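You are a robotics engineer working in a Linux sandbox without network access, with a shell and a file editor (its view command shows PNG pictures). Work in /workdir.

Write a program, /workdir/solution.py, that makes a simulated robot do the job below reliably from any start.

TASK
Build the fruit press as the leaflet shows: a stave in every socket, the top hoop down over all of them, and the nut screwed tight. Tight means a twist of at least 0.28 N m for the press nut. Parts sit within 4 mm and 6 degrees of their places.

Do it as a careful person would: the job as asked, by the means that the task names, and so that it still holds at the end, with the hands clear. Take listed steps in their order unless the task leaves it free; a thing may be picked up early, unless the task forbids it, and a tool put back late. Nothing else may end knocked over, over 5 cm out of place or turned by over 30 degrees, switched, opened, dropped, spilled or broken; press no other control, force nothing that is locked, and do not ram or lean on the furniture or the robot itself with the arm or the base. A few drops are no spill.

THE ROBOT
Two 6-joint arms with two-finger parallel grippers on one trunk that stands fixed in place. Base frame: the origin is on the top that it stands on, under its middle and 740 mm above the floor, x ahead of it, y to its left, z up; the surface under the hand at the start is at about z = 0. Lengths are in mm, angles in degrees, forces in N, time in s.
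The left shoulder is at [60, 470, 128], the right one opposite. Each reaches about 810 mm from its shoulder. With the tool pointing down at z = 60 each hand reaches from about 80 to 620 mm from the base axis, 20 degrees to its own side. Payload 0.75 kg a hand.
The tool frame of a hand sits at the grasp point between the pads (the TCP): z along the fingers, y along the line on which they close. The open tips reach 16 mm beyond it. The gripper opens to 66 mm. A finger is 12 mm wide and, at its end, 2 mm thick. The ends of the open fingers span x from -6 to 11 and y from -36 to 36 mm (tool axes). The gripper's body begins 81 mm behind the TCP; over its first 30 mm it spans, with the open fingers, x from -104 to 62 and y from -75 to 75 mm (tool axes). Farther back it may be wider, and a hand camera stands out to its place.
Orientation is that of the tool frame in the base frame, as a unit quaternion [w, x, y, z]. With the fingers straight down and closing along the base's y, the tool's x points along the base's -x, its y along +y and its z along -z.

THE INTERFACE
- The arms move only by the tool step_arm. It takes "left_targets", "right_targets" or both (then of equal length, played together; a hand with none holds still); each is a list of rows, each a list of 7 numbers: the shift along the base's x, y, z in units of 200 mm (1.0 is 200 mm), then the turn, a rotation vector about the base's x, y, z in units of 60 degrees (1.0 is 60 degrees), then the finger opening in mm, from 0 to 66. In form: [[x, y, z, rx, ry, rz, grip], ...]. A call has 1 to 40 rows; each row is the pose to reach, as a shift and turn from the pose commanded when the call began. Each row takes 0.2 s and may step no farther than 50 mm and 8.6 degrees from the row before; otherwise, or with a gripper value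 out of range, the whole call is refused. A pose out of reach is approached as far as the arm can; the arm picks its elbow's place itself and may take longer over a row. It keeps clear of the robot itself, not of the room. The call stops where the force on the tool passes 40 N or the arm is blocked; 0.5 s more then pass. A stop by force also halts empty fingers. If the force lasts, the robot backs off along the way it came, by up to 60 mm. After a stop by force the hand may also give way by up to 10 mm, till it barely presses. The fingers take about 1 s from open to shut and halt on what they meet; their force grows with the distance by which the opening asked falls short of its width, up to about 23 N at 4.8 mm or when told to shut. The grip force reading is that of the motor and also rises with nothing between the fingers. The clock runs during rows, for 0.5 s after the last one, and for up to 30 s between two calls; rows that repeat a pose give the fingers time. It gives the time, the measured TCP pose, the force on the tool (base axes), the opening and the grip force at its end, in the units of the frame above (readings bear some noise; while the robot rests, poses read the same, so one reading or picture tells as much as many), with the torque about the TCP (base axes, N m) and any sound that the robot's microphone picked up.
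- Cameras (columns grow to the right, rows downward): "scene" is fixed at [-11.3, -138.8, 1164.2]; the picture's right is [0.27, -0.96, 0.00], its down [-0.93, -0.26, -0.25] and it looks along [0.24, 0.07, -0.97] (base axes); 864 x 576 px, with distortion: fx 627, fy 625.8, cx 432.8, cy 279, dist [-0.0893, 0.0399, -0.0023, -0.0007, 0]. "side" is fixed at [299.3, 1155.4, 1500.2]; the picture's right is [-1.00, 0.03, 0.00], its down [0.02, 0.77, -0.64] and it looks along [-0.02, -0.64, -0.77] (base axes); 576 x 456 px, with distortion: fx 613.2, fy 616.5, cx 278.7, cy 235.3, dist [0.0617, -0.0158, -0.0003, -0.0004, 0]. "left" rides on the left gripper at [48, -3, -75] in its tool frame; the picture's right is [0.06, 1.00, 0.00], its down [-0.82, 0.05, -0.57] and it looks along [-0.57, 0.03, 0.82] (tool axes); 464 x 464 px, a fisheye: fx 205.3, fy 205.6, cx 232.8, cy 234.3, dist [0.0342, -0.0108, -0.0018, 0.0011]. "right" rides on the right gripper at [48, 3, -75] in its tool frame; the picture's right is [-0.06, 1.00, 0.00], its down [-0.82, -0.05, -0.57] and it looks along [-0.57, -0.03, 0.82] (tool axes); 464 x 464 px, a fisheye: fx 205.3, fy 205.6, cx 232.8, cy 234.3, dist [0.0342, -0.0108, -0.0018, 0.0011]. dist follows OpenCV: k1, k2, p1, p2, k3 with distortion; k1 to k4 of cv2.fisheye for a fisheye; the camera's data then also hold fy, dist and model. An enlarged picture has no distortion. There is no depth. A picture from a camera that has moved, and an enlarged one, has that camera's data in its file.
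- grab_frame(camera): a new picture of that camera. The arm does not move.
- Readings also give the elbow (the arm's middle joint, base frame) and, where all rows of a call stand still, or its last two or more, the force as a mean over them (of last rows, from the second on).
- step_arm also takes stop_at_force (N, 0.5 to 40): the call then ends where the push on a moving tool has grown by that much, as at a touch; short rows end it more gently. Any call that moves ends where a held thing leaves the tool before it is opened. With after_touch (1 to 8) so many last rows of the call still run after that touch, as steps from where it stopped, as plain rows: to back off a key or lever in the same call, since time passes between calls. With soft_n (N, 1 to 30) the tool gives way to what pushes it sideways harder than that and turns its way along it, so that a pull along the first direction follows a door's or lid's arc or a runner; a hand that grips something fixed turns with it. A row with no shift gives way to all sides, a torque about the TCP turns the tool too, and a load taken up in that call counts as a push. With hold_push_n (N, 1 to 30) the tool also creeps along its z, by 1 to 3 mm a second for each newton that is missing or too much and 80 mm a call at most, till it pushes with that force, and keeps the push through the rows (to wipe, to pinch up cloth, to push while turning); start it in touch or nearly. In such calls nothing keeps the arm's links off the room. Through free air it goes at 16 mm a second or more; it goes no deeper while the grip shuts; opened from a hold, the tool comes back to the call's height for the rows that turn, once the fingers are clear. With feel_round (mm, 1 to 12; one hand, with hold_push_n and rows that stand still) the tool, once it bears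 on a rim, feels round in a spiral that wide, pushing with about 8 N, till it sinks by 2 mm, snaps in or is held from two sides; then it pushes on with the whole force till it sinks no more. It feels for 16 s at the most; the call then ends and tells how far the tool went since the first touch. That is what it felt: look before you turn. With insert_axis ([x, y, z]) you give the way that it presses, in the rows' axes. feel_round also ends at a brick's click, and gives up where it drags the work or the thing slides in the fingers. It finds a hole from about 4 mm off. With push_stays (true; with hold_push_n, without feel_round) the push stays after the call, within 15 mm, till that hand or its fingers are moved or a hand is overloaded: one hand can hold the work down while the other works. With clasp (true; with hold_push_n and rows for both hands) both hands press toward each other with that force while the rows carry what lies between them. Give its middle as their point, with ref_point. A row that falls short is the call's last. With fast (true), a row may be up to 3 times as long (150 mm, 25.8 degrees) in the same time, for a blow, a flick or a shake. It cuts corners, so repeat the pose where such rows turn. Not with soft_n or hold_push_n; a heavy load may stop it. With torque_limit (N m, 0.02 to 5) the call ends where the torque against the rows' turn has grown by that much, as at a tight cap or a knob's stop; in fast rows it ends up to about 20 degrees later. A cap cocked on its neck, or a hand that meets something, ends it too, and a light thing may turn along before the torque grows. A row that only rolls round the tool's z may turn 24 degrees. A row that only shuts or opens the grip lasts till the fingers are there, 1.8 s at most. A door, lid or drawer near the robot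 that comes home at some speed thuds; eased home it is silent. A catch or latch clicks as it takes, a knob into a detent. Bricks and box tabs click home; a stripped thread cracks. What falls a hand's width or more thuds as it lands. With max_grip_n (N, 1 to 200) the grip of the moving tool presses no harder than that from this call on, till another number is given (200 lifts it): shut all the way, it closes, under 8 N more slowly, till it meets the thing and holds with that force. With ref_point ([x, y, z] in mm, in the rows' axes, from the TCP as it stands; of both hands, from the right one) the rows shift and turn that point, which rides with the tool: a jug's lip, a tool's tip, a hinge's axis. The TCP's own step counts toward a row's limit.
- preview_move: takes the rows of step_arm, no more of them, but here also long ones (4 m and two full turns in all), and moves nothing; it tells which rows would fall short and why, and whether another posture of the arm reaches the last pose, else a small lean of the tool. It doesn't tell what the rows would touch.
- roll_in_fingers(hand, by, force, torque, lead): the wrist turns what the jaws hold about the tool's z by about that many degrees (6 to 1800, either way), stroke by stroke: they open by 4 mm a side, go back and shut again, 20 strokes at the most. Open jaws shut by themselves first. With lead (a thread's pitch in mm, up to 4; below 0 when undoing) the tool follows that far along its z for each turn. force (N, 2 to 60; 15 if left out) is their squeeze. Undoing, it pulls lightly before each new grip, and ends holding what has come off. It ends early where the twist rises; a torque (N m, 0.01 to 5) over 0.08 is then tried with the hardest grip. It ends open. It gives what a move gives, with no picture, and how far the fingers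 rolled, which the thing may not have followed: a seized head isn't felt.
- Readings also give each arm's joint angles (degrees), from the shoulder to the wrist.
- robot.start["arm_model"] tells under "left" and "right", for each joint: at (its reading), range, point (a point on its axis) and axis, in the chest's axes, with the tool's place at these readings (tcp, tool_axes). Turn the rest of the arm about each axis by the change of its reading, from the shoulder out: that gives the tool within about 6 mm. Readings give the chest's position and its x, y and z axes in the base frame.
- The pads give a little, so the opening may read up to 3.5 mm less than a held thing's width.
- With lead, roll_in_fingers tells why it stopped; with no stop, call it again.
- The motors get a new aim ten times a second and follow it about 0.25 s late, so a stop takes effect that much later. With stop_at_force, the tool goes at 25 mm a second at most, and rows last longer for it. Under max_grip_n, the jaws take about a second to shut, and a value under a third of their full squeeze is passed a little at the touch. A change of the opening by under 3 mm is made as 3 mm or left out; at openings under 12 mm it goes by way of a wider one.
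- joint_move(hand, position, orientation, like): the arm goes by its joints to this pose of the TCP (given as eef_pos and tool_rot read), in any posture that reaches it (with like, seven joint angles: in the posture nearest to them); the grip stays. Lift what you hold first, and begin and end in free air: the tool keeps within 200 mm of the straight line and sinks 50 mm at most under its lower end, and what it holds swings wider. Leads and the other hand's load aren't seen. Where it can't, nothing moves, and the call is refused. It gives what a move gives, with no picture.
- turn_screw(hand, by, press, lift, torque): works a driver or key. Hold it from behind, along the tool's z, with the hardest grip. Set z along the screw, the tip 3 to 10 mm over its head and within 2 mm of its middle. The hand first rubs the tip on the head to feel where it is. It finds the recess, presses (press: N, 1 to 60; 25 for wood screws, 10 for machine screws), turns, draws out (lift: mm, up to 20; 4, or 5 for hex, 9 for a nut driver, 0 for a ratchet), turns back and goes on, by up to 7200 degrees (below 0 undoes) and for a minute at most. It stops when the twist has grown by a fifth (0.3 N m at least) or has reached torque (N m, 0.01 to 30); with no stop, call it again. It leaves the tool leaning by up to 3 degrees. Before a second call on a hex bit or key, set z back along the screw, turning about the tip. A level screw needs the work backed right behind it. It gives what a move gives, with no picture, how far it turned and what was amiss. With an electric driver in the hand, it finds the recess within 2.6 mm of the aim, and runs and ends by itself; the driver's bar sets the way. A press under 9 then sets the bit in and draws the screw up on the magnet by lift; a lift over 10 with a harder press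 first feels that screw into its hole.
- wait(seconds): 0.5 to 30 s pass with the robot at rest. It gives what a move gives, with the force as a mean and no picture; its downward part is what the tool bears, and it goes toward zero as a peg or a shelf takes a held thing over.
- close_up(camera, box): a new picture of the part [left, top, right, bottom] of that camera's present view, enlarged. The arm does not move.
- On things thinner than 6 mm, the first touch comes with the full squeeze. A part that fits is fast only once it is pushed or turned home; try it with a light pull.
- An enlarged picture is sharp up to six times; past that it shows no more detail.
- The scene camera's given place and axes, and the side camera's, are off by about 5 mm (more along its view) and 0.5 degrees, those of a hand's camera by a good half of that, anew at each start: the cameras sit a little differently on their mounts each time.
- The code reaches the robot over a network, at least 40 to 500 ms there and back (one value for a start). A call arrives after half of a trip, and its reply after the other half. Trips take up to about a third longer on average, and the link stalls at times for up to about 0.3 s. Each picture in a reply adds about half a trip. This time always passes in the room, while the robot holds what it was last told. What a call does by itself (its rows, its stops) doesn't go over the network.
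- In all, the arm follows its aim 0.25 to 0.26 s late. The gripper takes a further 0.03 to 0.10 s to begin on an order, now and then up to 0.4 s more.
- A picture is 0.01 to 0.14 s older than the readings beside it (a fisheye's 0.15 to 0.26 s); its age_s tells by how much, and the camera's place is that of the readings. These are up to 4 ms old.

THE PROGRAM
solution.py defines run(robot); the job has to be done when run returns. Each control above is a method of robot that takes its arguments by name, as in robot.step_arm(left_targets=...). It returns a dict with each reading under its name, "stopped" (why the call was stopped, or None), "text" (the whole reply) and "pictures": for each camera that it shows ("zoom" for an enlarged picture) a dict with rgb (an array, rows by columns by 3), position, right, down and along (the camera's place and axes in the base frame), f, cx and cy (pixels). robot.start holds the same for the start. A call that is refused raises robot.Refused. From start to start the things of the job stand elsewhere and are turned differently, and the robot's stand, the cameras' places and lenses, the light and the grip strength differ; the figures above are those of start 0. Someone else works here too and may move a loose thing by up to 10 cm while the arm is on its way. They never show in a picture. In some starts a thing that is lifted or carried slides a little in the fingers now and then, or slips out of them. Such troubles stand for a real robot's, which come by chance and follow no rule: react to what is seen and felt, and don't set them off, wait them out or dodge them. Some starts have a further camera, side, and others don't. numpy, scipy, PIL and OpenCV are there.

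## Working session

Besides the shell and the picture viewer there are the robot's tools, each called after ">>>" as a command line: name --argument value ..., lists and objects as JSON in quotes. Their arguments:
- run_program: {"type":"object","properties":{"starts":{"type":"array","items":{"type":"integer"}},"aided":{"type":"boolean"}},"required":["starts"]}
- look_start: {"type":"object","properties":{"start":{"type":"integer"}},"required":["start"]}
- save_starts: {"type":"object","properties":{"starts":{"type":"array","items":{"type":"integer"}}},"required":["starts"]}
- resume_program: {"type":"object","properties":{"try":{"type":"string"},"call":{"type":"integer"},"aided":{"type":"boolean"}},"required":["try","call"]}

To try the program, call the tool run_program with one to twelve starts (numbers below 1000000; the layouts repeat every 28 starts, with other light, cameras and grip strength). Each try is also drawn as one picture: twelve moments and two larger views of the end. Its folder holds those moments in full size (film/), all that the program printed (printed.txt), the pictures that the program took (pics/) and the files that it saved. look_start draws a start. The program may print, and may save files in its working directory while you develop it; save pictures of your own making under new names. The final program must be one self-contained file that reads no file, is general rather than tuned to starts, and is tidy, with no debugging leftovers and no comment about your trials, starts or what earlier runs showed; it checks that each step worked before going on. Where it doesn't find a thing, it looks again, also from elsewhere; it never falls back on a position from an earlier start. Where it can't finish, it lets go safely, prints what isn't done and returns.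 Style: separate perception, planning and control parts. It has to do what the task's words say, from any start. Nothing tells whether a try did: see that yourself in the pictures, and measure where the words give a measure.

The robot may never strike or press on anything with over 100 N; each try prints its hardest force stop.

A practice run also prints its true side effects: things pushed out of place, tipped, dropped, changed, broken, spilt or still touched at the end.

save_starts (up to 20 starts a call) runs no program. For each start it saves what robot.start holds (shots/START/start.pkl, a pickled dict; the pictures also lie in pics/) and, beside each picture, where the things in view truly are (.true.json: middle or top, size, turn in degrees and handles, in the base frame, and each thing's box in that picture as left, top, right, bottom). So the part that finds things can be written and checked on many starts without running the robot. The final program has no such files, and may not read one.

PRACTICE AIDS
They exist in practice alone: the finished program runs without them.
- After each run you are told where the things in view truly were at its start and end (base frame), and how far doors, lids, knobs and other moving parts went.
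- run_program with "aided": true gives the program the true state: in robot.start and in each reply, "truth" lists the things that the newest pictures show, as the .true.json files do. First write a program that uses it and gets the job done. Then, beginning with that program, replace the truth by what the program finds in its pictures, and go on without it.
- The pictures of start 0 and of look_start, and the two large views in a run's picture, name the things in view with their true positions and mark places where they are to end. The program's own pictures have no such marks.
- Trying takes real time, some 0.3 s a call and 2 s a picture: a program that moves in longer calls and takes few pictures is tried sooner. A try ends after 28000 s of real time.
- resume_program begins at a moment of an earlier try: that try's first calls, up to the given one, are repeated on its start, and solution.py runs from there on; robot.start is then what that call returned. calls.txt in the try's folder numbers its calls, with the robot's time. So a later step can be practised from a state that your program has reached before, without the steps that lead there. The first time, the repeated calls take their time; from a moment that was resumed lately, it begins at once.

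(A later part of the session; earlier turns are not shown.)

```bash
cd /workdir && ls runs/014_start2 | head -50 && grep -v '^    #' runs/014_start2/log.txt | cut -c1-190 | head -150
```

```text
calls.txt
film
film.png
log.pkl
log.txt
moves.pkl
pics
printed.txt
solution.py
state_122.pkl
state_151.pkl
state_180.pkl
state_202.pkl
state_222.pkl
state_242.pkl
state_262.pkl
state_301.pkl
state_314.pkl
state_331.pkl
state_348.pkl
state_370.pkl
state_383.pkl
state_40.pkl
state_400.pkl
state_419.pkl
state_436.pkl
state_453.pkl
state_473.pkl
state_493.pkl
state_510.pkl
state_73.pkl
state_98.pkl
  go l [135.8 470.6 272.1] lean 4.2 w66.0 c2 t4 +2 
  go r [ 136.  -470.5  272.1] lean 4.1 w66.0 c4 t8 +2 
   #1 candidates press [(313, -20, 0), (304, -67, 32), (290, 26, 20), (264, 97, 8)] 1.4s
  FOUND press [313.5 -20.5   0. ] yaw -0 lean 0
   #4 candidates rack [(266, 149, 7), (337, 242, 9), (292, 235, 9), (220, 143, 7), (356, 161, 7)] 0.8s
  FOUND rack [265.4 148.1   0. ] yaw 7 lean 0
   #6 candidates rack [(337, 242, 9), (292, 235, 9), (425, 256, 9), (616, -455, 132), (289, -209, -178)] 1.1s
  FOUND rack [337.  241.7   0. ] yaw 9 lean 0
   #8 candidates leaflet [(508, -322, 1), (505, -203, 1), (462, 103, 0), (600, -434, 28), (491, -58, 8)] 0.7s
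  FOUND leaflet [ 509.9 -323.1    0. ] yaw 1 lean 0
   #10 candidates top hoop [(392, -495, 0), (761, -217, 0)] 0.5s
  FOUND top hoop [ 391.4 -495.5    0. ] yaw 0 lean 0
   #12 candidates lower hoop [(460, 418, 0), (165, -614, 0), (131, 680, 0), (216, 659, 0), (228, 625, 0)] 0.9s
  FOUND lower hoop [459.9 417.8   0. ] yaw 0 lean 0
   #14 candidates press plate [(364, -215, 0), (363, -188, 0), (349, -235, 0), (384, -198, 0), (161, -10, 0)] 1.2s
  FOUND press plate [ 363.8 -215.4    0. ] yaw 0 lean 0
   #16 candidates strainer disc [(163, -10, 0), (737, -568, 0), (178, -33, 0), (147, 1, 0), (145, -15, 0)] 1.3s
  FOUND strainer disc [163.5 -10.8   0. ] yaw -0 lean 0
   #18 candidates press block [(236, -211, 173), (133, -338, 174), (402, 657, -179), (429, 701, 179), (427, 657, -180)] 1.0s
  FOUND press block [ 236.8 -212.7    0. ] yaw 174 lean 0
   #20 candidates press block [(133, -338, 174), (402, 657, -179), (429, 701, 179), (427, 657, -180), (302, 701, 1)] 1.2s
  FOUND press block [ 133.2 -340.2    0. ] yaw 174 lean 0
   #22 candidates press nut [(120, 345, 23), (273, 666, 140), (236, -703, 146), (265, -687, 26), (234, 698, 63)] 1.1s
  FOUND press nut [120.5 345.8   0. ] yaw 23 lean 0
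   #24 candidates washer [(11, 154, 0), (449, 270, 0), (695, -578, 0)] 0.5s
  FOUND washer [ 10.5 153.8   0. ] yaw 0 lean 0
  grip l [-179.   490.7  270.5] lean 4.0 w43.9 c18 t34 +1 
  grip l [-178.3  489.1  270.6] lean 4.2 w66.0 c20 t36 +1 
  go l [-25.   46.6 246.5] lean 14.9 w66.0 c21 t42 +1 
  go l [-73.   47.1 250.3] lean 23.1 w66.0 c23 t48 +1 
  go l [-64.5 124.8 249.1] lean 34.7 w66.0 c25 t54 +1 
  go l [ 12.9  66.6 252.6] lean 19.3 w66.0 c27 t60 +1 
  grip r [-179.  -449.6  270.2] lean 4.0 w43.9 c29 t63 +1 
  grip r [-179.1 -449.4  269.7] lean 3.9 w66.0 c31 t65 +1 
  go l [-168.2  489.7  282.4] lean 5.0 w66.0 c32 t72 +1 
  go r [-28.9 -47.  245.3] lean 14.7 w66.0 c33 t77 +1 
  go r [  0.8 -86.5 251.1] lean 23.3 w66.0 c35 t84 +1 
  go r [ -67.6 -124.8  249.1] lean 34.6 w66.0 c37 t91 +1 
  go r [-64.6 -23.9 251.3] lean 19.5 w66.0 c39 t97 +1 
CHECKPOINT call 40
MOVE strainer disc right grasp 2 cost 4.6 drop 66  from [163.5 -10.8   0. ] to [ 0.  0. 40.] (5.5s)
  go r [-146.9    8.4   69.6] lean 9.7 w66.0 c41 t108 +1 
  grip r [-147.3    8.    69.5] lean 9.5 w56.0 c42 t110 +1 
  slide r [-145.3   10.9   45.8] lean 9.5 w56.0 c44 t112 +1 [ 0.5 -0.2  0.  -0.7 -0.6  1.2]
  slide r [-145.3    9.1   28.2] lean 9.9 w56.0 c45 t114 +1 [ 0.  -0.1 -0.1 -0.8  1.1 -1.2]
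  trim r [-146.8   10.5   24.4] lean 10.1 w56.0 c48 t116 +2 [-0.3 -0.1  0.1  0.2 -0.2  0.4]
  grip r [-147.2   10.3   24.2] lean 10.1 w27.3 c49 t118 +1 
  slide r [-149.5    8.4   30. ] lean 0.2 w25.4 c50 t120 +1 [ 0.4 -0.   0.3  1.1  1.3  4.7]
  see_load r [-151.7    6.9   28.6] lean 26.7 w25.4 c52 t120 +2 [ -0.1 -26.5   0.   -3.5   0.    0.7]
  go r [-34.1  46.8 220. ] lean 0.1 w25.4 c53 t128 +1 
  see_load r [-36.4  42.2 218.2] lean 23.7 w25.4 c55 t128 +2 [  0.1 -50.2   0.1  -4.3  -0.    1. ]
  slide r [ -1.6  -1.6 208.3] lean 0.5 w25.4 c57 t132 +1 [-0.3  0.4 -0.3  1.7  1.6 -0.2]
SETBACK the strainer disc has slid in the fingers c57 persist/advance/leave/insert/stance_as_held
  grip r [ -1.5  -1.8 208.2] lean 0.6 w25.4 c58 t134 +1 
  go r [-176.5  -66.8   24.5] lean 0.5 w25.4 c59 t143 +1 
  slide r [-171.7  -66.9    3.5] lean 1.3 w25.4 c60 t145 +1 [-1.2  0.5  0.2 -1.7 -2.5 -6.4]
  grip r [-181.5  -73.3   23.5] lean 61.5 w36.4 c61 t146 +1 
  slide r [-181.3  -70.9   48.8] lean 62.1 w36.4 c62 t149 +1 [-0.6  0.4  0.1 -0.3 -2.5 -1.3]
  go r [-173.4 -456.1  279.7] lean 4.6 w36.4 c64 t158 +1 
CHECKPOINT call 73
MOVE strainer disc left grasp 4 cost 4.8 drop 12  from [141.7 -88.2   3.2] to [ 0.  0. 40.] (5.8s)
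  go l [-166.   -64.1   77.9] lean 29.9 w66.0 c74 t181 +1 
  grip l [-162.8  -63.4   77.6] lean 29.9 w56.0 c75 t182 +1 
  slide l [-167.2  -66.5   45.3] lean 30.0 w56.0 c77 t184 +1 [ 0.1 -0.  -0.  -1.1  0.6  0.8]
  slide l [-168.1  -65.4   24.8] lean 29.9 w56.0 c78 t186 +1 [-0.   0.2 -0.  -0.2 -0.4  1.3]
  trim l [-168.5  -65.2   24.6] lean 30.0 w56.0 c79 t186 +0 [ 0.1  0.1 -0.1  0.1 -0.8 -0.5]
  grip l [-165.7  -65.2   24.7] lean 30.0 w27.2 c80 t188 +1 
  slide l [-165.   -66.6   33.5] lean 0.3 w27.2 c81 t190 +1 [-0.2 -0.1  0.3 -0.8 -1.9  1. ]
  see_load l [-164.8  -66.2   33.7] lean 0.2 w27.2 c82 t190 +1 [-0.1 -0.1  0.1 -0.7 -0.3  0.4]
  go l [ 48.8 -19.  216.3] lean 0.4 w27.0 c83 t198 +1 
  see_load l [ 48.5 -19.1 215.8] lean 0.2 w27.0 c84 t198 +1 [ 0.  -0.1  0.2 -0.8 -0.2  0.6]
  slide l [ -0.7  -0.9 207.4] lean 0.1 w27.0 c86 t202 +1 [ 0.1 -0.   0.3  0.7  0.9  0.6]
  slide l [  1.4   2.8 198.6] lean 0.5 w27.0 c87 t203 +1 [-0.1 -0.1 -0.1 -1.8 -2.2 -0.2]
  trim l [ -0.6   1.2 200.9] lean 1.5 w27.0 c92 t209 +5 [ 0.9 -0.5  0.6  0.2 -0.5 -2.5]
  peck=True l [  0.9   0.4 185.6] lean 0.7 w26.9 c93 t211 +7 
  slide l [-0.2  0.8 52.6] lean 0.3 w26.8 c94 t216 +1 [-0.3  0.   0.   0.2 -0.7 -0.6]
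  grip l [-0.9  3.9 74.8] lean 29.8 w35.8 c95 t217 +1 
  slide l [ -2.3   3.7 102.2] lean 30.3 w35.8 c96 t219 +1 [ 0.6 -0.1  0.   1.4  0.2 -3.4]
  MISFIT strainer disc 0.75 [ -0.2   0.1 -60.   -1.3   2.7   2.8]
CHECKPOINT call 98
MOVE lower hoop left grasp 3 cost 5.3 drop 5  from [459.9 417.8   0. ] to [ 0.  0. 62.] (5.4s)
  go l [210.1 461.1  71.8] lean 29.9 w35.8 c100 t238 +2 
  grip l [210.2 460.7  71.8] lean 30.0 w27.8 c101 t239 +1 
  slide l [213.8 457.8  47.3] lean 30.1 w27.8 c103 t241 +1 [ 0.1 -0.2  0.2 -1.1  0.8 -1.4]
  slide l [212.5 459.9  26.6] lean 30.0 w27.8 c104 t243 +1 [-0.  -0.2  0.1  0.2 -1.3 -0.7]
  trim l [212.2 458.5  23.3] lean 29.5 w27.8 c108 t248 +3 [-0.2 -0.2 -0.   0.4 -0.2  0.9]
  grip l [212.4 458.6  23.2] lean 29.4 w2.3 c109 t249 +1 
  slide l [147.8 438.4  28.8] lean 0.7 w2.3 c110 t251 +1 [-0.3 -0.1  0.   0.6 -0.1  4.1]
  see_load l [147.  440.5  28. ] lean 0.8 w2.3 c111 t251 +1 [ 0.4  1.   0.  -0.2 -1.6 -1.2]
  go l [-2.5  0.9 85.2] lean 0.5 w2.3 c113 t265 +2 
  see_load l [-2.4  1.3 84.9] lean 0.6 w2.3 c114 t265 +1 [ 0.2  1.2  0.  -0.6 -1.7 -1.5]
  slide l [ 0.6  1.7 82.4] lean 0.1 w2.3 c116 t268 +1 [-0.1 -0.1  0.2 -0.8 -1.5  0.7]
  slide l [ 0.3 -0.4 73. ] lean 0.6 w2.3 c117 t269 +1 [-0.2  0.1  0.1 -0.   0.   0.3]
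  trim l [ 0.3 -0.4 73. ] lean 0.6 w2.3 c117 t269 +0 [-0.2  0.1  0.1  0.  -0.2  0.6]
  peck=True l [-0.4  0.6 62.2] lean 0.4 w2.3 c118 t271 +2 
  slide l [ 1.4 -0.3 67.4] lean 0.2 w2.3 c119 t272 +1 [ 0.1  0.2  0.1 -1.4  0.4 -0.5]
  grip l [58.6 33.3 90.9] lean 30.0 w11.3 c120 t274 +1 
  slide l [ 58.7  32.  119.1] lean 30.6 w11.3 c121 t276 +1 [ 0.5  0.3  0.4 -0.1  1.4 -4.2]
  MISFIT lower hoop 0.70 [-0.1 -0.2 30.   1.   2.6 -0.4]
CHECKPOINT call 122
MOVE stave right grasp 5 cost 3.8 drop 0  from [176.1 136.9   6. ] to [ 17.8 -54.8  40. ] (1.5s)
  go l [-172.4  490.7  278.1] lean 5.2 w11.3 c123 t287 +1 
  go r [-134.9  156.4  168.6] lean 20.0 w36.4 c124 t295 +1 
  grip r [-135.1  156.8  172.6] lean 20.2 w26.4 c125 t296 +1 
  slide r [-130.8  156.7  142.6] lean 20.0 w26.4 c128 t299 +1 [-0.   0.2  0.  -2.  -0.3 -1.7]
  slide r [-134.   155.1  120.5] lean 20.0 w26.4 c129 t301 +1 [-0.1  0.3 -0.   1.2  1.4  0.4]
  trim r [-132.7  156.4  119.1] lean 20.4 w26.4 c133 t305 +3 [-0.4  0.5  0.2 -0.2 -0.3 -0.4]
  grip r [-133.1  156.2  119.2] lean 20.4 w8.8 c134 t306 +1 
  slide r [-134.4  153.5   40.6] lean 0.5 w8.8 c135 t309 +1 [ 0.3 -0.3  0.2  0.5  2.6 -0.3]
  see_load r [-133.9  154.8   40.7] lean 0.4 w8.8 c136 t309 +1 [ 0.1  0.2 -0.1 -0.1  0.7 -0. ]
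  go r [ 18.1 -53.9  90.4] lean 0.1 w8.8 c137 t319 +1 
  see_load r [ 17.9 -54.2  89.6] lean 0.2 w8.8 c138 t319 +1 [-0.   0.1 -0.1 -0.1  1.   0.3]
  slide r [ 17.2 -54.3  84.1] lean 0.0 w8.8 c140 t322 +1 [ 0.  -0.   0.2  0.6 -0.6  0.9]
  slide r [ 18.5 -55.6  66.3] lean 0.7 w8.8 c141 t324 +1 [ 0.  -0.2  0.2 -0.5  1.5  1.1]
  trim r [ 17.9 -54.4  67.7] lean 1.1 w8.8 c146 t330 +5 [-0.4 -0.3 -0.2  0.2  0.4 -0.3]
  peck=True r [ 16.5 -54.3  49.9] lean 0.9 w8.8 c147 t332 +7 
  slide r [ 17.3 -53.9  41.5] lean 0.3 w8.8 c148 t334 +1 [-0.3 -0.  -0.   0.5 -0.3 -3. ]
  grip r [ 15.3 -55.1 151.6] lean 20.1 w17.8 c149 t335 +1 
  slide r [ 15.5 -56.1 174.8] lean 19.9 w17.8 c150 t337 +1 [ 0.2 -0.1  0.2 -0.2  1.   0.8]
  MISFIT stave 0.41 [  -0.2   -0.4 -179.9    0.6   -1.2    1.8]
CHECKPOINT call 151
MOVE stave right grasp 6 cost 4.2 drop 5  from [225.7 142.6   7.8] to [ 46.6 -33.9  40. ] (1.5s)
  go r [-86.3 160.6 168.6] lean 30.1 w17.8 c152 t349 +1 
  grip r [-86.3 160.6 167.9] lean 30.2 w25.7 c153 t350 +1 
  slide r [-88.8 157.1 139.7] lean 30.5 w25.7 c156 t353 +1 [-0.3 -0.1 -0.1  1.  -0.3  0. ]
  slide r [-85.5 157.5 119.9] lean 30.4 w25.7 c157 t355 +1 [-0.3 -0.2  0.1 -2.3 -0.7 -0.2]
  trim r [-88.4 157.3 116.7] lean 30.0 w25.7 c161 t359 +3 [ 0.2  0.1  0.3  0.3 -0.4  0.6]
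  grip r [-88.1 157.3 117.1] lean 30.0 w8.8 c162 t361 +1 
  slide r [-86.6 162.3  41.9] lean 0.9 w8.8 c163 t363 +1 [-0.6  0.3 -0.  -1.  -1.4 -2.4]
  see_load r [-87.6 162.3  41.9] lean 0.8 w8.8 c164 t363 +1 [ 0.2  0.5 -0.2 -0.2  1.  -1. ]
  go r [ 46.4 -34.3  90. ] lean 0.2 w8.8 c165 t372 +1 
  see_load r [ 46.4 -35.6  89.4] lean 0.4 w8.8 c167 t372 +2 [ 0.2  0.3 -0.1 -0.2  1.2 -1.4]
  slide r [ 46.  -34.1  82.8] lean 0.1 w8.8 c169 t376 +1 [ 0.1 -0.   0.   0.6 -0.   2.2]
  slide r [ 47.4 -34.   68.7] lean 0.4 w8.8 c170 t378 +1 [ 0.2 -0.2 -0.2 -0.7  0.5 -1.3]
  trim r [ 45.8 -35.   67.2] lean 0.5 w8.8 c175 t384 +5 [ 0.1 -0.3  0.1  1.2  1.8  0.2]
  peck=True r [ 44.9 -35.9  52.1] lean 1.1 w8.8 c176 t386 +7 
  slide r [ 46.4 -34.9  46. ] lean 0.2 w8.8 c177 t387 +1 [ 0.1 -0.2 -0.  -0.2  0.8 -1.1]
  grip r [ 45.2 -37.5 155.2] lean 29.9 w17.8 c178 t388 +1 
  slide r [ 44.9 -37.5 182.1] lean 30.1 w17.8 c179 t390 +1 [-0.2  0.1  0.2  0.2 -0.  -2.9]
  MISFIT stave 0.41 [   0.1   -0.1 -179.9    1.4   -1.     1.4]
CHECKPOINT call 180
MOVE stave left grasp 5 cost 3.2 drop 0  from [270.2 145.5   6.9] to [57.6  0.  40. ] (1.2s)
  go r [-169.3 -459.2  282.6] lean 4.3 w17.8 c181 t401 +1 
  go l [-46.7 165.  166.3] lean 19.9 w11.3 c182 t406 +1 
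  grip l [-47.1 163.8 166.6] lean 20.1 w26.3 c183 t407 +1 
  slide l [-44.1 169.8 137.7] lean 19.9 w26.3 c186 t410 +1 [ 0.  -0.   0.2  2.4  0.7  1.4]
  slide l [-42.2 168.8 118.9] lean 19.8 w26.3 c187 t411 +1 [-0.1  0.2  0.2  0.4  1.6  0.2]
  trim l [-41.2 169.9 117.8] lean 19.5 w26.3 c189 t413 +1 [-0.4  0.  -0.3 -0.7  0.8 -0.2]
  grip l [-41.2 170.3 117.7] lean 19.4 w8.8 c190 t414 +1 
  slide l [-39.7 169.7  42.6] lean 0.4 w8.8 c191 t417 +1 [ 0.2  0.2 -0.2 -0.7  1.1 -3.6]
```

View /workdir/runs/014_start2/film.png

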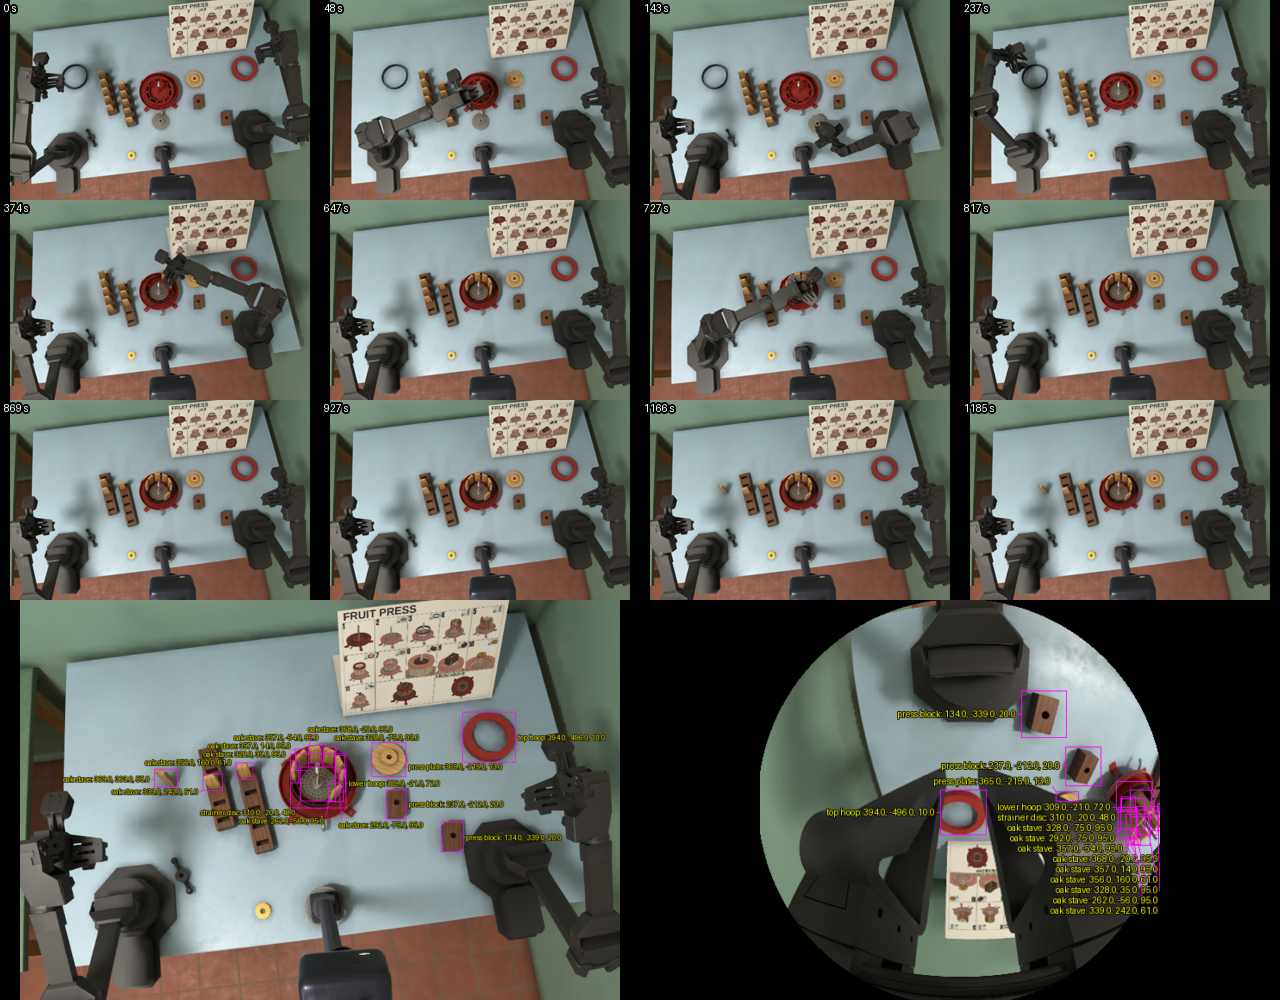

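```bash
cd /workdir && grep -n -A14 'c44 t112' runs/014_start2/log.txt | cut -c1-150 | head -40; grep -n 'SETBACK\|MOVE\|MISFIT\|FOUND\|!' runs/014_start2/log.txt | cut -c1-200 | tail -n +22
```

```text
93:  slide r [-145.3   10.9   45.8] lean 9.5 w56.0 c44 t112 +1 [ 0.5 -0.2  0.  -0.7 -0.6  1.2]
94-  slide r [-145.3    9.1   28.2] lean 9.9 w56.0 c45 t114 +1 [ 0.  -0.1 -0.1 -0.8  1.1 -1.2]
95-    #61 STRAINER 0.88 n254 [ 0.1 -0.  -0.  -0.5  0.1 -0.2]
96-  trim r [-146.8   10.5   24.4] lean 10.1 w56.0 c48 t116 +2 [-0.3 -0.1  0.1  0.2 -0.2  0.4]
97-  grip r [-147.2   10.3   24.2] lean 10.1 w27.3 c49 t118 +1 
98-  slide r [-149.5    8.4   30. ] lean 0.2 w25.4 c50 t120 +1 [ 0.4 -0.   0.3  1.1  1.3  4.7]
99-    #62 STRAINER 0.16 n38 [ 0.9 -4.  -0.   0.9  0.4 -0.1]
100-    #63 STRAINER 0.95 n220 [-12.8  23.3   0.    1.7   0.7  -2.5]
101-  see_load r [-151.7    6.9   28.6] lean 26.7 w25.4 c52 t120 +2 [ -0.1 -26.5   0.   -3.5   0.    0.7]
102-  go r [-34.1  46.8 220. ] lean 0.1 w25.4 c53 t128 +1 
103-    #64 STRAINER 0.25 n54 [-1.1 -3.5 -0.   1.7 -0.6  2.8]
104-    #65 STRAINER 0.95 n229 [-20.5  11.8  -0.    0.1  -0.4  -1.3]
105-  see_load r [-36.4  42.2 218.2] lean 23.7 w25.4 c55 t128 +2 [  0.1 -50.2   0.1  -4.3  -0.    1. ]
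106-    #66 PRESS 0.92 n447 [-0.1  0.1 -0.1  0.1 -2.2 -0.4]
107-  slide r [ -1.6  -1.6 208.3] lean 0.5 w25.4 c57 t132 +1 [-0.3  0.4 -0.3  1.7  1.6 -0.2]
232:  MISFIT stave 0.41 [   0.1   -0.1 -179.9    1.4   -1.     1.4]
234:MOVE stave left grasp 5 cost 3.2 drop 0  from [270.2 145.5   6.9] to [57.6  0.  40. ] (1.2s)
260:  MISFIT stave 0.55 [ 0.9 -0.1  0.3  0.9  2.9  2.5]
262:MOVE stave left grasp 4 cost 1.8 drop 0  from [317.1 154.9   5.4] to [46.6 33.9 40. ] (1.6s)
287:  MISFIT stave 0.76 [ 1.2 -0.4 -0.1  0.8  2.   3.4]
289:MOVE stave left grasp 4 cost 1.8 drop 0  from [248.1 227.9   6. ] to [17.8 54.8 40. ] (1.2s)
314:  MISFIT stave 0.77 [ 0.9 -0.5 -0.1  1.5  1.1  3.4]
316:MOVE stave left grasp 6 cost 5.2 drop 0  from [361.1 159.9   8.3] to [-17.8 -54.8  40. ] (1.2s)
326:    ! step_arm stopped in row 7 (left hand): the held thing left the tool; the commanded pose is now the measured one | 0, 0.0, 1.0]] stopped in row 7 (left hand): the held thing left the tool; th
327:SETBACK the left arm was stopped: stopped in row 7 (left hand): the held thing left the tool; the commanded pose is now the measured one c251 advance/take/slide/follow/follow
340:MOVE stave left grasp 7 cost 6.9 drop 0  from [432.6 257.2  13.1] to [-17.8 -54.8  40. ] (1.3s)
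376:  MISFIT stave 0.40 [  -0.1   -0.3 -179.9    1.1   -1.2    1.3]
378:MOVE stave left grasp 4 cost 2.6 drop 0  from [317.3 155.6   8.6] to [-46.6 -33.9  40. ] (1.3s)
384:SETBACK the stave is not seen where it should be c306 persist/advance/take/approach/locate
396:MOVE stave left grasp 5 cost 2.7 drop 0  from [316.4 154.3   7.2] to [-46.6 -33.9  40. ] (1.4s)
402:SETBACK the stave is not seen where it should be c323 persist/advance/take/approach/locate
414:MOVE stave left grasp 4 cost 4.7 drop 0  from [316.4 154.3   6.8] to [-46.6 -33.9  40. ] (1.3s)
420:SETBACK the stave has moved c340 fill/persist/advance/take/approach
429:MOVE stave left grasp 5 cost 4.8 drop 0  from [299.1 237.1   9. ] to [-46.6 -33.9  40. ] (0.9s)
454:  MISFIT stave 0.58 [ -1.1   1.5 179.9   1.7  -2.1   2.6]
456:MOVE stave left grasp 3 cost 2.5 drop 0  from [315.3 162.3  -6.7] to [-57.6   0.   40. ] (1.6s)
462:SETBACK the stave is not seen where it should be c375 persist/advance/take/approach/locate
473:MOVE stave left grasp 3 cost 4.4 drop 0  from [269.1 148.5   8.7] to [-57.6   0.   40. ] (1.6s)
480:SETBACK the stave is not seen where it should be c392 persist/advance/take/approach/locate
494:MOVE stave left grasp 5 cost 4.6 drop 0  from [314.  155.2   9.8] to [-57.6   0.   40. ] (1.5s)
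500:SETBACK the stave is not seen where it should be c411 persist/advance/take/approach/locate
512:MOVE stave left grasp 4 cost 5.6 drop 0  from [313.7 155.2   7.8] to [-57.6   0.   40. ] (1.5s)
518:SETBACK the stave is not seen where it should be c428 persist/advance/take/approach/locate
530:MOVE stave left grasp 6 cost 6.2 drop 0  from [314.  154.9   8.4] to [-57.6   0.   40. ] (1.5s)
536:SETBACK the stave is not seen where it should be c445 persist/advance/take/approach/locate
547:MOVE stave left grasp 2 cost 6.1 drop 0  from [269.3 148.8   7.1] to [-57.6   0.   40. ] (1.4s)
557:SETBACK the stave is not seen where it should be c465 persist/advance/take/approach/locate
571:MOVE stave left grasp 3 cost 6.4 drop 0  from [314.1 154.7   9. ] to [-57.6   0.   40. ] (1.3s)
578:SETBACK the stave is not seen where it should be c485 persist/advance/take/approach/locate
590:MOVE stave left grasp 5 cost 6.6 drop 0  from [313.8 154.6   9.2] to [-57.6   0.   40. ] (1.0s)
596:SETBACK the stave is not seen where it should be c502 persist/advance/take/approach/locate
608:MOVE stave left grasp 7 cost 6.7 drop 0  from [387.4 250.1   7.9] to [-57.6   0.   40. ] (1.4s)
721:SETBACK the stave does not go in c631 fill/persist/advance/leave/insert
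748:  FOUND stave [367.2 362.6   0. ] yaw 158 lean 0
749:SETBACK the stave could not be fitted c657 <module>/run/run/build/fill
```

```bash
cd /workdir && sed -n '316,346p;378,402p' runs/014_start2/log.txt | cut -c1-330; cd dev; python3 dv.py 14 60 61 62 63 64 65
```

```text
MOVE stave left grasp 6 cost 5.2 drop 0  from [361.1 159.9   8.3] to [-17.8 -54.8  40. ] (1.2s)
  go l [ 46.5 183.3 165.8] lean 29.8 w17.9 c243 t525 +1 
  grip l [ 46.  183.6 165.7] lean 29.7 w25.9 c244 t526 +1 
    #125 other 0.95 n397 [-0.3 -0.1  0.1  0.9  1.2  0.4]
    #126 STAVE 0.84 n164 [ 0.6  0.  -0.1  0.4 -0.2  1.1]
  slide l [ 46.8 183.7 143.9] lean 29.5 w25.9 c247 t529 +1 [-0.2 -0.4 -0.3  1.1 -0.2 -1.7]
  slide l [ 46.8 183.5 121.5] lean 29.8 w25.9 c248 t531 +1 [ 0.1 -0.  -0.1  1.1  0.1  0.8]
    #127 STAVE 0.86 n168 [ 0.1  0.2 -0.1 -0.6  0.5  0.4]
  trim l [ 46.5 183.8 121. ] lean 29.8 w25.9 c249 t531 +0 [ 0.3  0.  -0.1  1.1 -0.  -0.4]
  grip l [ 46.4 183.6 121.1] lean 29.8 w8.8 c250 t533 +1 
    ! step_arm stopped in row 7 (left hand): the held thing left the tool; the commanded pose is now the measured one | 0, 0.0, 1.0]] stopped in row 7 (left hand): the held thing left the tool; the commanded pose is now the measured one None
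SETBACK the left arm was stopped: stopped in row 7 (left hand): the held thing left the tool; the commanded pose is now the measured one c251 advance/take/slide/follow/follow
  grip l [ 46.8 181.9  41.6] lean 0.4 w0.0 c252 t537 +1 
  grip l [ 45.9 183.2 152.4] lean 30.2 w17.9 c253 t539 +1 
  go l [-168.7  485.   280.4] lean 4.0 w17.9 c255 t545 +2 
    #128 TOP_HOOP 0.99 n387 [-0.2  0.   0.  -0.   0.   1.5]
    #129 PLATE 0.95 n404 [-0.2 -0.1  0.  -0.   0.  -3.2]
    #130 BLOCK 0.92 n227 [-0.4  0.   0.   0.3 -0.3 -9.6]
    #131 BLOCK 0.92 n227 [-0.6 -0.3 -0.  -0.   0.1 -6.8]
    #132 NUT 0.94 n280 [-0.4 -0.2  0.  -0.1 -0.1 -5.2]
    #133 WASHER 0.87 n151 [ 0.  -0.1  0.  -0.  -0.  -3.4]
CHECKPOINT call 262
    #134 STAVE 0.59 n130 [ 2.1  2.3  0.4  5.  -2.1 10.6]
    #135 STAVE 0.57 n125 [ 3.2 -0.1  0.6 -3.4 -2.1  6.1]
MOVE stave left grasp 7 cost 6.9 drop 0  from [432.6 257.2  13.1] to [-17.8 -54.8  40. ] (1.3s)
  go l [117.5 280.2 176.3] lean 39.5 w17.9 c266 t562 +1 
  grip l [117.9 279.5 176.9] lean 39.7 w26.0 c267 t563 +1 
    #136 other 0.91 n499 [ 0.2  0.1  0.   0.   0.  -3.4]
    #137 STAVE 0.87 n171 [ 0.5  0.2  0.4 -0.1  1.2  0.6]
  slide l [119.6 279.6 142. ] lean 39.0 w26.0 c270 t566 +1 [ 0.3  0.2  0.2 -1.4  1.3 -0.2]
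  slide l [117.  279.4 121.9] lean 38.8 w26.0 c271 t567 +1 [ 0.1  0.6  0.2  1.1  1.5 -0. ]
MOVE stave left grasp 4 cost 2.6 drop 0  from [317.3 155.6   8.6] to [-46.6 -33.9  40. ] (1.3s)
  go l [  3.  175.7 167.6] lean 10.1 w17.8 c302 t632 +1 
  grip l [  2.8 175.6 167.5] lean 10.1 w25.7 c303 t633 +1 
    #149 other 0.83 n333 [ 0.  -0.1  0.1 -1.  -1.3 -1.6]
    #150 STAVE 0.26 n48 [-0.3 -0.5  0.1  0.1 -2.   9.3]
    #151 STAVE 0.45 n90 [-11.6   0.2   2.5  -1.3  -8.  -20.3]
SETBACK the stave is not seen where it should be c306 persist/advance/take/approach/locate
  go l [-173.8  486.6  274.1] lean 5.2 w25.7 c307 t640 +1 
    #152 TOP_HOOP 0.99 n387 [-0.2  0.   0.  -0.  -0.   1.5]
    #153 PLATE 0.95 n403 [-0.2 -0.1  0.  -0.1  0.  -3.2]
    #154 BLOCK 0.91 n225 [-0.4  0.1 -0.   0.3 -0.2 -9.3]
    #155 BLOCK 0.92 n228 [-0.6 -0.3  0.   0.   0.  -6.9]
    #156 NUT 0.93 n278 [-0.4 -0.2  0.  -0.1 -0.1 -5.1]
    #157 WASHER 0.87 n151 [-0.  -0.1  0.  -0.  -0.  -3.4]
CHECKPOINT call 314
    #158 STAVE 0.61 n131 [3.3 6.  1.5 6.2 1.  2.9]
    #159 STAVE 0.55 n125 [ 2.8  3.1  0.5  3.7 -0.5 16.2]
    #160 STAVE 0.61 n135 [ 3.1  0.5  0.7 -3.5 -1.   7.7]
MOVE stave left grasp 5 cost 2.7 drop 0  from [316.4 154.3   7.2] to [-46.6 -33.9  40. ] (1.4s)
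  go l [  3.5 177.  169.7] lean 20.5 w25.7 c319 t657 +1 
  grip l [  3.6 176.8 169.9] lean 20.5 w25.7 c320 t658 +1 
    #161 other 0.84 n336 [-0.2 -0.2  0.1  0.  -0.1 -0.4]
    #162 STAVE 0.26 n51 [-0.1  1.  -0.1 -1.5  0.6 -0.1]
    #163 STAVE 0.43 n101 [ -1.5   5.5  -1.1 -12.1  13.7 -25.3]
SETBACK the stave is not seen where it should be c323 persist/advance/take/approach/locate
```

View /workdir/v/a.png

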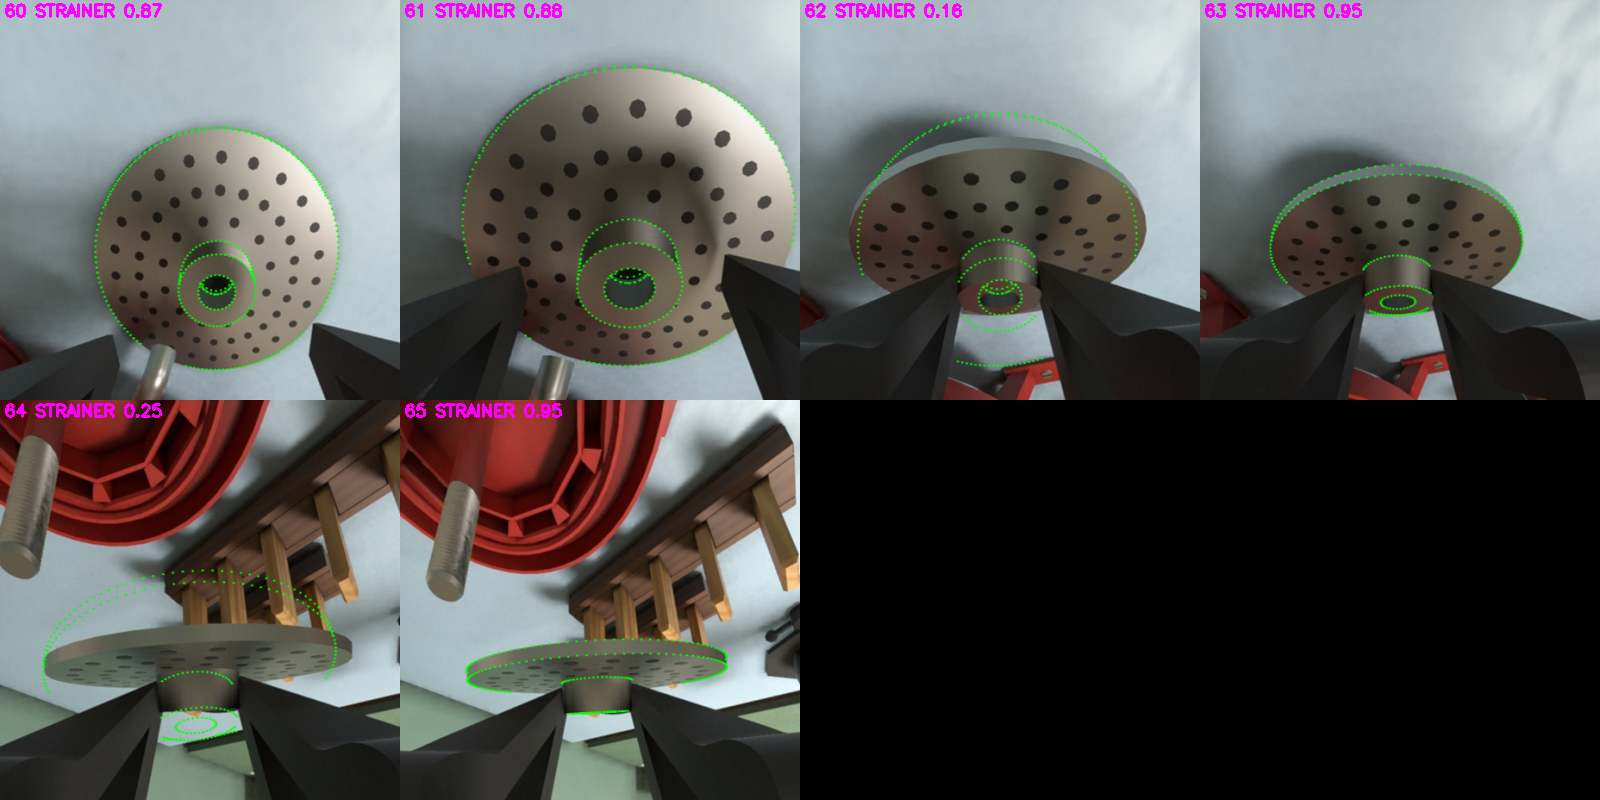

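```bash
cd /workdir && sed -n '608,752p' runs/014_start2/log.txt | cut -c1-130 | grep -v '#.*STAVE 0.[89]'
```

```text
MOVE stave left grasp 7 cost 6.7 drop 0  from [387.4 250.1   7.9] to [-57.6   0.   40. ] (1.4s)
  go l [ 72.5 272.5 167.6] lean 39.7 w25.7 c515 t961 +1 
  grip l [ 73.  272.2 167.8] lean 39.7 w25.7 c516 t963 +1 
    #291 other 0.93 n425 [-0.4  0.8  0.3 -3.2  0.5 -1.8]
  slide l [ 72.7 275.7 138.8] lean 39.5 w25.7 c519 t966 +1 [-0.   0.4 -0.2 -1.7 -1.4 -1.3]
  slide l [ 71.  274.  118.2] lean 39.7 w25.7 c520 t968 +1 [ 0.2  0.2 -0.3 -0.   0.4 -0.7]
    #293 STAVE 0.74 n145 [ 0.4 -0.2  0.4  0.5  0.2  0.9]
    #294 STAVE 0.73 n144 [1.6 0.  0.6 0.  2.2 1. ]
  trim l [ 70.5 274.2 117.3] lean 39.7 w25.7 c522 t968 +0 [ 0.6 -0.2  0.   0.7 -0.3 -1. ]
  grip l [ 70.6 274.  117.7] lean 39.7 w8.8 c523 t970 +1 
  slide l [ 70.9 270.6  38.8] lean 1.0 w8.8 c524 t973 +1 [-0.   0.1  0.1 -0.2  0.2  0.3]
  see_load l [ 70.8 270.8  39.1] lean 0.8 w8.8 c525 t973 +1 [-0.5  0.5  0.1 -0.1  0.2  0.6]
  go l [-58.6   0.7  91. ] lean 0.3 w8.8 c526 t983 +1 
  see_load l [-59.4   1.2  90.6] lean 0.5 w8.8 c527 t983 +1 [-0.3  0.4  0.1 -0.1 -0.3  0.4]
    #297 PRESS 0.69 n159 [-0.3 -0.2  0.5  0.7  2.2  2.4]
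    #298 RIMS 0.83 n129 [-1.5  0.9 -0.  -0.5 -1.  -6.2]
    #299 PRESS 0.73 n161 [ 0.7 -0.   0.3  0.6  0.7  2.8]
    #300 RIMS 0.33 n69 [ 1.9 -2.3 -0.   1.2 -0.7 -3.9]
    #301 PRESS 0.30 n92 [ 0.4 -0.1 -0.3  0.3  0.7  0. ]
  slide l [-58.5   0.1  84. ] lean 0.0 w8.8 c529 t988 +1 [-0.   0.  -0.1  0.9 -0.1  1. ]
  slide l [-55.9  -0.4  68.3] lean 0.7 w8.8 c530 t990 +1 [-0.1 -0.   0.1 -1.2 -0.3 -0.8]
  trim l [-57.8  -0.1  66.4] lean 0.8 w8.8 c535 t996 +5 [ 0.2 -0.6  0.3  0.7 -0.7  1. ]
  peck=False l [-57.   -6.8  65.4] lean 1.7 w8.8 c536 t998 +7 
  slide l [-56.4  -6.3  75.3] lean 1.6 w8.8 c537 t1000 +1 [-0.   0.2  0.  -0.2 -0.4  0.1]
  see_load l [-57.9  -4.1  75.2] lean 1.1 w8.8 c538 t1000 +1 [-2.7 -0.2 -0.1 -0.2  1.8  0.6]
  slide l [-53.5  -1.5  69. ] lean 1.1 w8.8 c539 t1002 +1 [ 0.3  0.1 -0.3 -1.3  0.2 -1.6]
  trim l [-55.1  -0.1  66.5] lean 0.7 w8.8 c544 t1008 +5 [ 0.  -0.1  0.4  0.  -0.7  1. ]
  peck=False l [-55.8  -4.   66.1] lean 1.3 w8.8 c545 t1010 +7 
  slide l [-54.6  -4.6  76.6] lean 1.2 w8.8 c546 t1012 +1 [ 0.   0.2  0.1 -0.8  0.5 -0.5]
  see_load l [-54.9   1.2  77. ] lean 1.4 w8.8 c547 t1012 +1 [-5.4  0.1  0.  -0.2  0.8  0.1]
  slide l [-54.6   1.4  69.5] lean 1.1 w8.8 c548 t1014 +1 [ 0.2  0.3 -0.4 -2.9 -0.8 -2.1]
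  trim l [-58.    1.2  67.6] lean 0.8 w8.8 c552 t1019 +4 [ 0.2 -0.3 -0.  -0.1 -0.2 -0.1]
  peck=False l [-57.4  -3.   65.3] lean 1.3 w8.8 c553 t1021 +6 
  slide l [-57.5  -4.2  76.8] lean 1.3 w8.8 c554 t1022 +1 [ 0.1  0.2 -0.   0.4  1.1 -1.4]
  see_load l [-58.2  -0.4  76.9] lean 0.2 w8.8 c555 t1022 +1 [-7.   0.1  0.  -0.1 -0.4 -0.3]
  slide l [-57.9  -4.2  68.6] lean 1.1 w8.8 c556 t1025 +1 [ 0.4  0.1  0.   0.   0.9 -1.2]
  trim l [-57.8  -2.9  67.3] lean 0.9 w8.8 c557 t1026 +1 [ 0.1  0.1 -0.  -0.3  0.4  0.2]
  peck=False l [-58.6  -5.4  61.8] lean 0.8 w8.8 c558 t1028 +3 
  slide l [-58.3  -5.9  72. ] lean 0.6 w8.8 c559 t1030 +1 [ 0.   0.2 -0.1 -0.   0.4 -0.3]
  see_load l [-58.6  -4.9  72.4] lean 0.5 w8.8 c560 t1030 +1 [-7.3  0.2  0.   0.  -0.8 -0.6]
  go l [-57.2  -0.7  91.5] lean 0.3 w8.8 c561 t1036 +1 
  see_load l [-57.9  -0.5  91.1] lean 0.4 w8.8 c562 t1036 +1 [-7.3  0.2 -0.  -0.  -0.8 -0.5]
    #307 PRESS 0.60 n117 [ 1.1  0.1  0.2 -0.1  0.6  2.6]
    #308 RIMS 0.94 n115 [ 1.5  1.1  0.  -0.4 -0.6 -0.6]
    #309 PRESS 0.76 n143 [ 0.1 -0.3 -0.2  0.2  0.8  1.5]
    #310 RIMS 0.43 n56 [ 4.1  3.3 -0.   4.3 -6.4  6.1]
    #311 PRESS 0.38 n73 [ 0.1  0.1 -0.4  0.1 -0.   0. ]
  slide l [-56.3  -0.1  84.5] lean 0.4 w8.8 c564 t1042 +1 [-0.   0.4  0.2 -0.7  0.1  0.5]
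  slide l [-57.5  -1.8  68.2] lean 0.9 w8.8 c565 t1044 +1 [ 0.2 -0.2  0.2 -0.2  0.7 -0.7]
  trim l [-57.4  -0.9  68.1] lean 0.7 w8.8 c568 t1047 +3 [ 0.  -0.1 -0.1  0.   0.3 -0.6]
  peck=False l [-58.1  -3.5  64.5] lean 0.9 w8.8 c569 t1049 +5 
  slide l [-58.6  -3.   75.7] lean 0.8 w8.8 c570 t1051 +1 [-0.1 -0.1  0.2  0.4 -0.2 -1.2]
  see_load l [-59.3  -2.3  75.5] lean 1.0 w8.8 c571 t1051 +1 [-9.  -0.  -0.  -0.1  1.7 -0.4]
  slide l [-56.5  -1.8  70.6] lean 1.2 w8.8 c572 t1053 +1 [ 0.5  0.1 -0.6 -2.7  0.3 -3.1]
  trim l [-58.9  -0.8  67.2] lean 1.0 w8.8 c576 t1058 +4 [ 0.3 -0.1  0.2 -0.4  0.2  0.3]
  peck=False l [-59.9  -1.5  64.3] lean 0.7 w8.8 c577 t1060 +6 
  slide l [-59.9  -1.4  76.4] lean 0.7 w8.8 c578 t1062 +1 [ 0.  -0.1  0.1 -0.1 -0.2 -2.1]
  see_load l [-60.5   3.3  76.8] lean 1.0 w8.8 c579 t1062 +1 [-10.4   0.    0.1  -0.1  -0.3  -0.7]
  slide l [-53.8  -0.6  67.5] lean 0.8 w8.8 c580 t1064 +1 [-0.   0.3 -0.2 -2.1 -1.7 -0.1]
  trim l [-55.2  -3.5  67.5] lean 1.3 w8.8 c585 t1070 +5 [ 0.6  0.   0.1 -1.2  1.1 -0. ]
  peck=False l [-56.   -4.4  64.5] lean 0.9 w8.8 c586 t1072 +7 
  slide l [-56.5  -4.1  72.4] lean 0.8 w8.8 c587 t1074 +1 [-0.1 -0.   0.1  0.3 -0.   2.1]
  see_load l [-57.2   1.7  72.6] lean 2.5 w8.8 c588 t1074 +1 [-13.7  -0.3   0.   -0.1  -0.3  -0.9]
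  slide l [-54.5   1.   69.6] lean 0.9 w8.8 c589 t1076 +1 [ 0.2  0.1 -0.2 -1.7 -0.2 -2.1]
  trim l [-56.5   1.9  68.4] lean 0.8 w8.8 c594 t1082 +5 [ 0.1 -0.3  0.   0.2 -0.8 -1. ]
  peck=False l [-55.5  -0.8  65.3] lean 1.1 w8.8 c595 t1084 +7 
  slide l [-53.1  -1.1  75.7] lean 0.9 w8.8 c596 t1086 +1 [-0.1  0.4 -0.1 -1.6  0.5 -0.4]
  see_load l [-54.    0.2  74.6] lean 1.2 w8.8 c597 t1086 +1 [-15.9  -0.3   0.   -0.2   2.6  -0.2]
  go l [-57.9  -1.   89.8] lean 0.4 w8.8 c598 t1093 +1 
  see_load l [-58.2   0.3  89.1] lean 0.6 w8.8 c599 t1093 +1 [-16.8  -0.2   0.1  -0.2   3.2  -0.1]
    #317 PRESS 0.62 n103 [-0.3 -0.1 -0.1  0.3  0.7  1.7]
    #318 RIMS 0.81 n86 [-1.   0.1  0.  -0.1 -0.6 -0.8]
    #319 PRESS 0.68 n108 [ 0.3 -0.2  0.2  0.2  0.7  1.2]
    #320 RIMS 0.41 n50 [ 3.1  4.1  0.   4.9 -9.9 -0.8]
    #321 PRESS 0.42 n73 [0.3 0.  0.5 0.  0.2 0.3]
  slide l [-55.9  -0.3  85.6] lean 0.4 w8.8 c601 t1098 +1 [ 0.1  0.4  0.1 -1.1  0.1 -0.6]
  slide l [-55.6  -1.5  68.9] lean 0.7 w8.8 c602 t1100 +1 [-0.1  0.2 -0.2 -1.4  1.  -1.4]
  trim l [-57.2  -1.2  68.1] lean 0.8 w8.8 c606 t1104 +4 [ 0.1  0.  -0.2 -0.2  0.5 -0.6]
  peck=False l [-57.5  -1.   62.8] lean 0.3 w8.8 c607 t1106 +6 
  slide l [-55.   -0.9  72.6] lean 0.3 w8.8 c608 t1108 +1 [-0.1  0.4 -0.2 -1.7 -0.   0.2]
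  see_load l [-55.4   0.7  72.6] lean 0.2 w8.8 c609 t1108 +1 [-17.2  -0.3   0.2  -0.3   2.2  -0.3]
  slide l [-50.   -1.9  68.3] lean 1.0 w8.8 c610 t1110 +1 [ 0.2  0.3 -0.1 -3.6  0.9 -0.8]
  trim l [-54.   -0.9  68.5] lean 0.9 w8.8 c612 t1112 +2 [ 0.3 -0.1  0.7 -0.1  0.1 -1.1]
  peck=False l [-54.4  -2.1  64. ] lean 0.7 w8.8 c613 t1114 +4 
  slide l [-54.3  -1.6  73.4] lean 0.6 w8.8 c614 t1116 +1 [-0.1 -0.  -0.  -0.1 -0.3  0.6]
  see_load l [-54.6   1.7  73.1] lean 1.6 w8.8 c615 t1116 +1 [-19.3  -0.1   0.2  -0.2   2.6  -0.4]
  slide l [-56.7   0.6  69.5] lean 0.9 w8.8 c616 t1118 +1 [ 0.1  0.3  0.  -1.8  1.2 -2.1]
  trim l [-58.8   1.4  68.3] lean 0.6 w8.8 c619 t1122 +3 [-0.1  0.1 -0.3 -0.2  0.6 -0.9]
  peck=False l [-59.5   0.4  62.9] lean 0.4 w8.8 c620 t1124 +5 
  slide l [-57.8  -1.5  73.3] lean 0.4 w8.8 c621 t1126 +1 [-0.   0.1 -0.2 -1.6  2.  -0.5]
  see_load l [-58.4   0.4  73.7] lean 0.4 w8.8 c622 t1126 +1 [-19.9  -0.2   0.5  -0.2   1.7  -0.6]
  slide l [-57.1  -3.8  68.3] lean 0.8 w8.8 c623 t1128 +1 [ 0.1  0.1 -0.4 -1.7  0.1 -0.8]
  trim l [-57.5  -4.9  67.8] lean 1.3 w8.8 c628 t1134 +5 [ 0.5  0.4 -0.5 -1.5  1.4 -0.4]
  peck=False l [-58.3  -6.9  63.8] lean 0.8 w8.8 c629 t1136 +7 
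  slide l [-58.6  -6.3  74. ] lean 0.5 w8.8 c630 t1138 +1 [-0.3 -0.   0.   0.2 -0.1 -0.3]
  see_load l [-59.    2.   74.6] lean 3.9 w8.8 c631 t1138 +1 [-24.3  -0.1   1.    0.    1.3  -1.1]
SETBACK the stave does not go in c631 fill/persist/advance/leave/insert
  grip l [-58.    0.4  76.5] lean 3.6 w8.8 c632 t1140 +1 
  go l [ 98.3 375.4  25.5] lean 0.8 w8.8 c634 t1151 +2 
  slide l [ 99.9 377.2   8.1] lean 1.7 w8.8 c635 t1153 +1 [  1.6   0.6  -0.2  -2.6   0.5 -11. ]
  grip l [102.9 390.6 111. ] lean 65.8 w17.9 c636 t1154 +1 
  slide l [103.  390.1 135.8] lean 66.0 w17.9 c637 t1156 +1 [ 0.3  0.1  0.2 -0.1  0.5 -0.8]
    #326 STAVE 0.76 n159 [-0.4 -0.5  1.2  1.3 -4.9  3.9]
  go l [-123.2  502.2  279.6] lean 5.2 w17.9 c639 t1166 +1 
    #327 TOP_HOOP 0.99 n387 [-0.2  0.   0.  -0.   0.   1.5]
    #328 PLATE 0.95 n405 [-0.2 -0.1  0.  -0.1  0.  -3.2]
    #329 BLOCK 0.92 n229 [-0.4  0.1  0.   0.3 -0.3 -9.5]
    #330 BLOCK 0.92 n228 [-0.6 -0.3 -0.   0.   0.  -7. ]
    #331 NUT 0.93 n278 [-0.4 -0.2  0.  -0.1 -0.1 -5.1]
    #332 WASHER 0.87 n151 [-0.  -0.1  0.  -0.  -0.  -3.3]
    #333 STAVE 0.00 n0 [-0.   0.  -0.   0.3  0.9  2.4]
    #334 STAVE 0.71 n155 [ 5.1  3.   2.   1.2 -1.9  3.9]
    #335 STAVE 0.26 n53 [  4.9  -2.4   1.5  -5.6  -2.3 -12.7]
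   #336 candidates stave [(754, -537, 79), (756, -484, 145), (750, -579, 52)] 1.5s
    #337 FALLEN0 0.00 n0 [-0. -0.  0.  0. -0. -0.]
    #338 FALLEN0 0.00 n0 [ 0.  0.  0.  0. -0.  0.]
    #339 FALLEN0 0.00 n0 [-0.1 -0.   4.4  1.2  4.9 -2.6]
   #340 candidates stave [(743, -518, 78), (740, -467, 146), (394, 391, 52)] 1.2s
    #341 FALLEN1 0.00 n0 [ 0.  0. -0. -0. -0.  0.]
    #342 FALLEN1 0.00 n0 [-0. -0.  0.  0.  0.  0.]
    #343 FALLEN1 0.23 n63 [-0.1 -0.1  0.1  1.2  0.1  1.4]
   #344 candidates stave [(367, 363, 157), (501, -258, -5), (353, 343, 128), (351, 342, 128), (502, -277, 18)] 1.1s
  FOUND stave [367.2 362.6   0. ] yaw 158 lean 0
SETBACK the stave could not be fitted c657 <module>/run/run/build/fill
END calls 657 clock 1166 cpu 274
```

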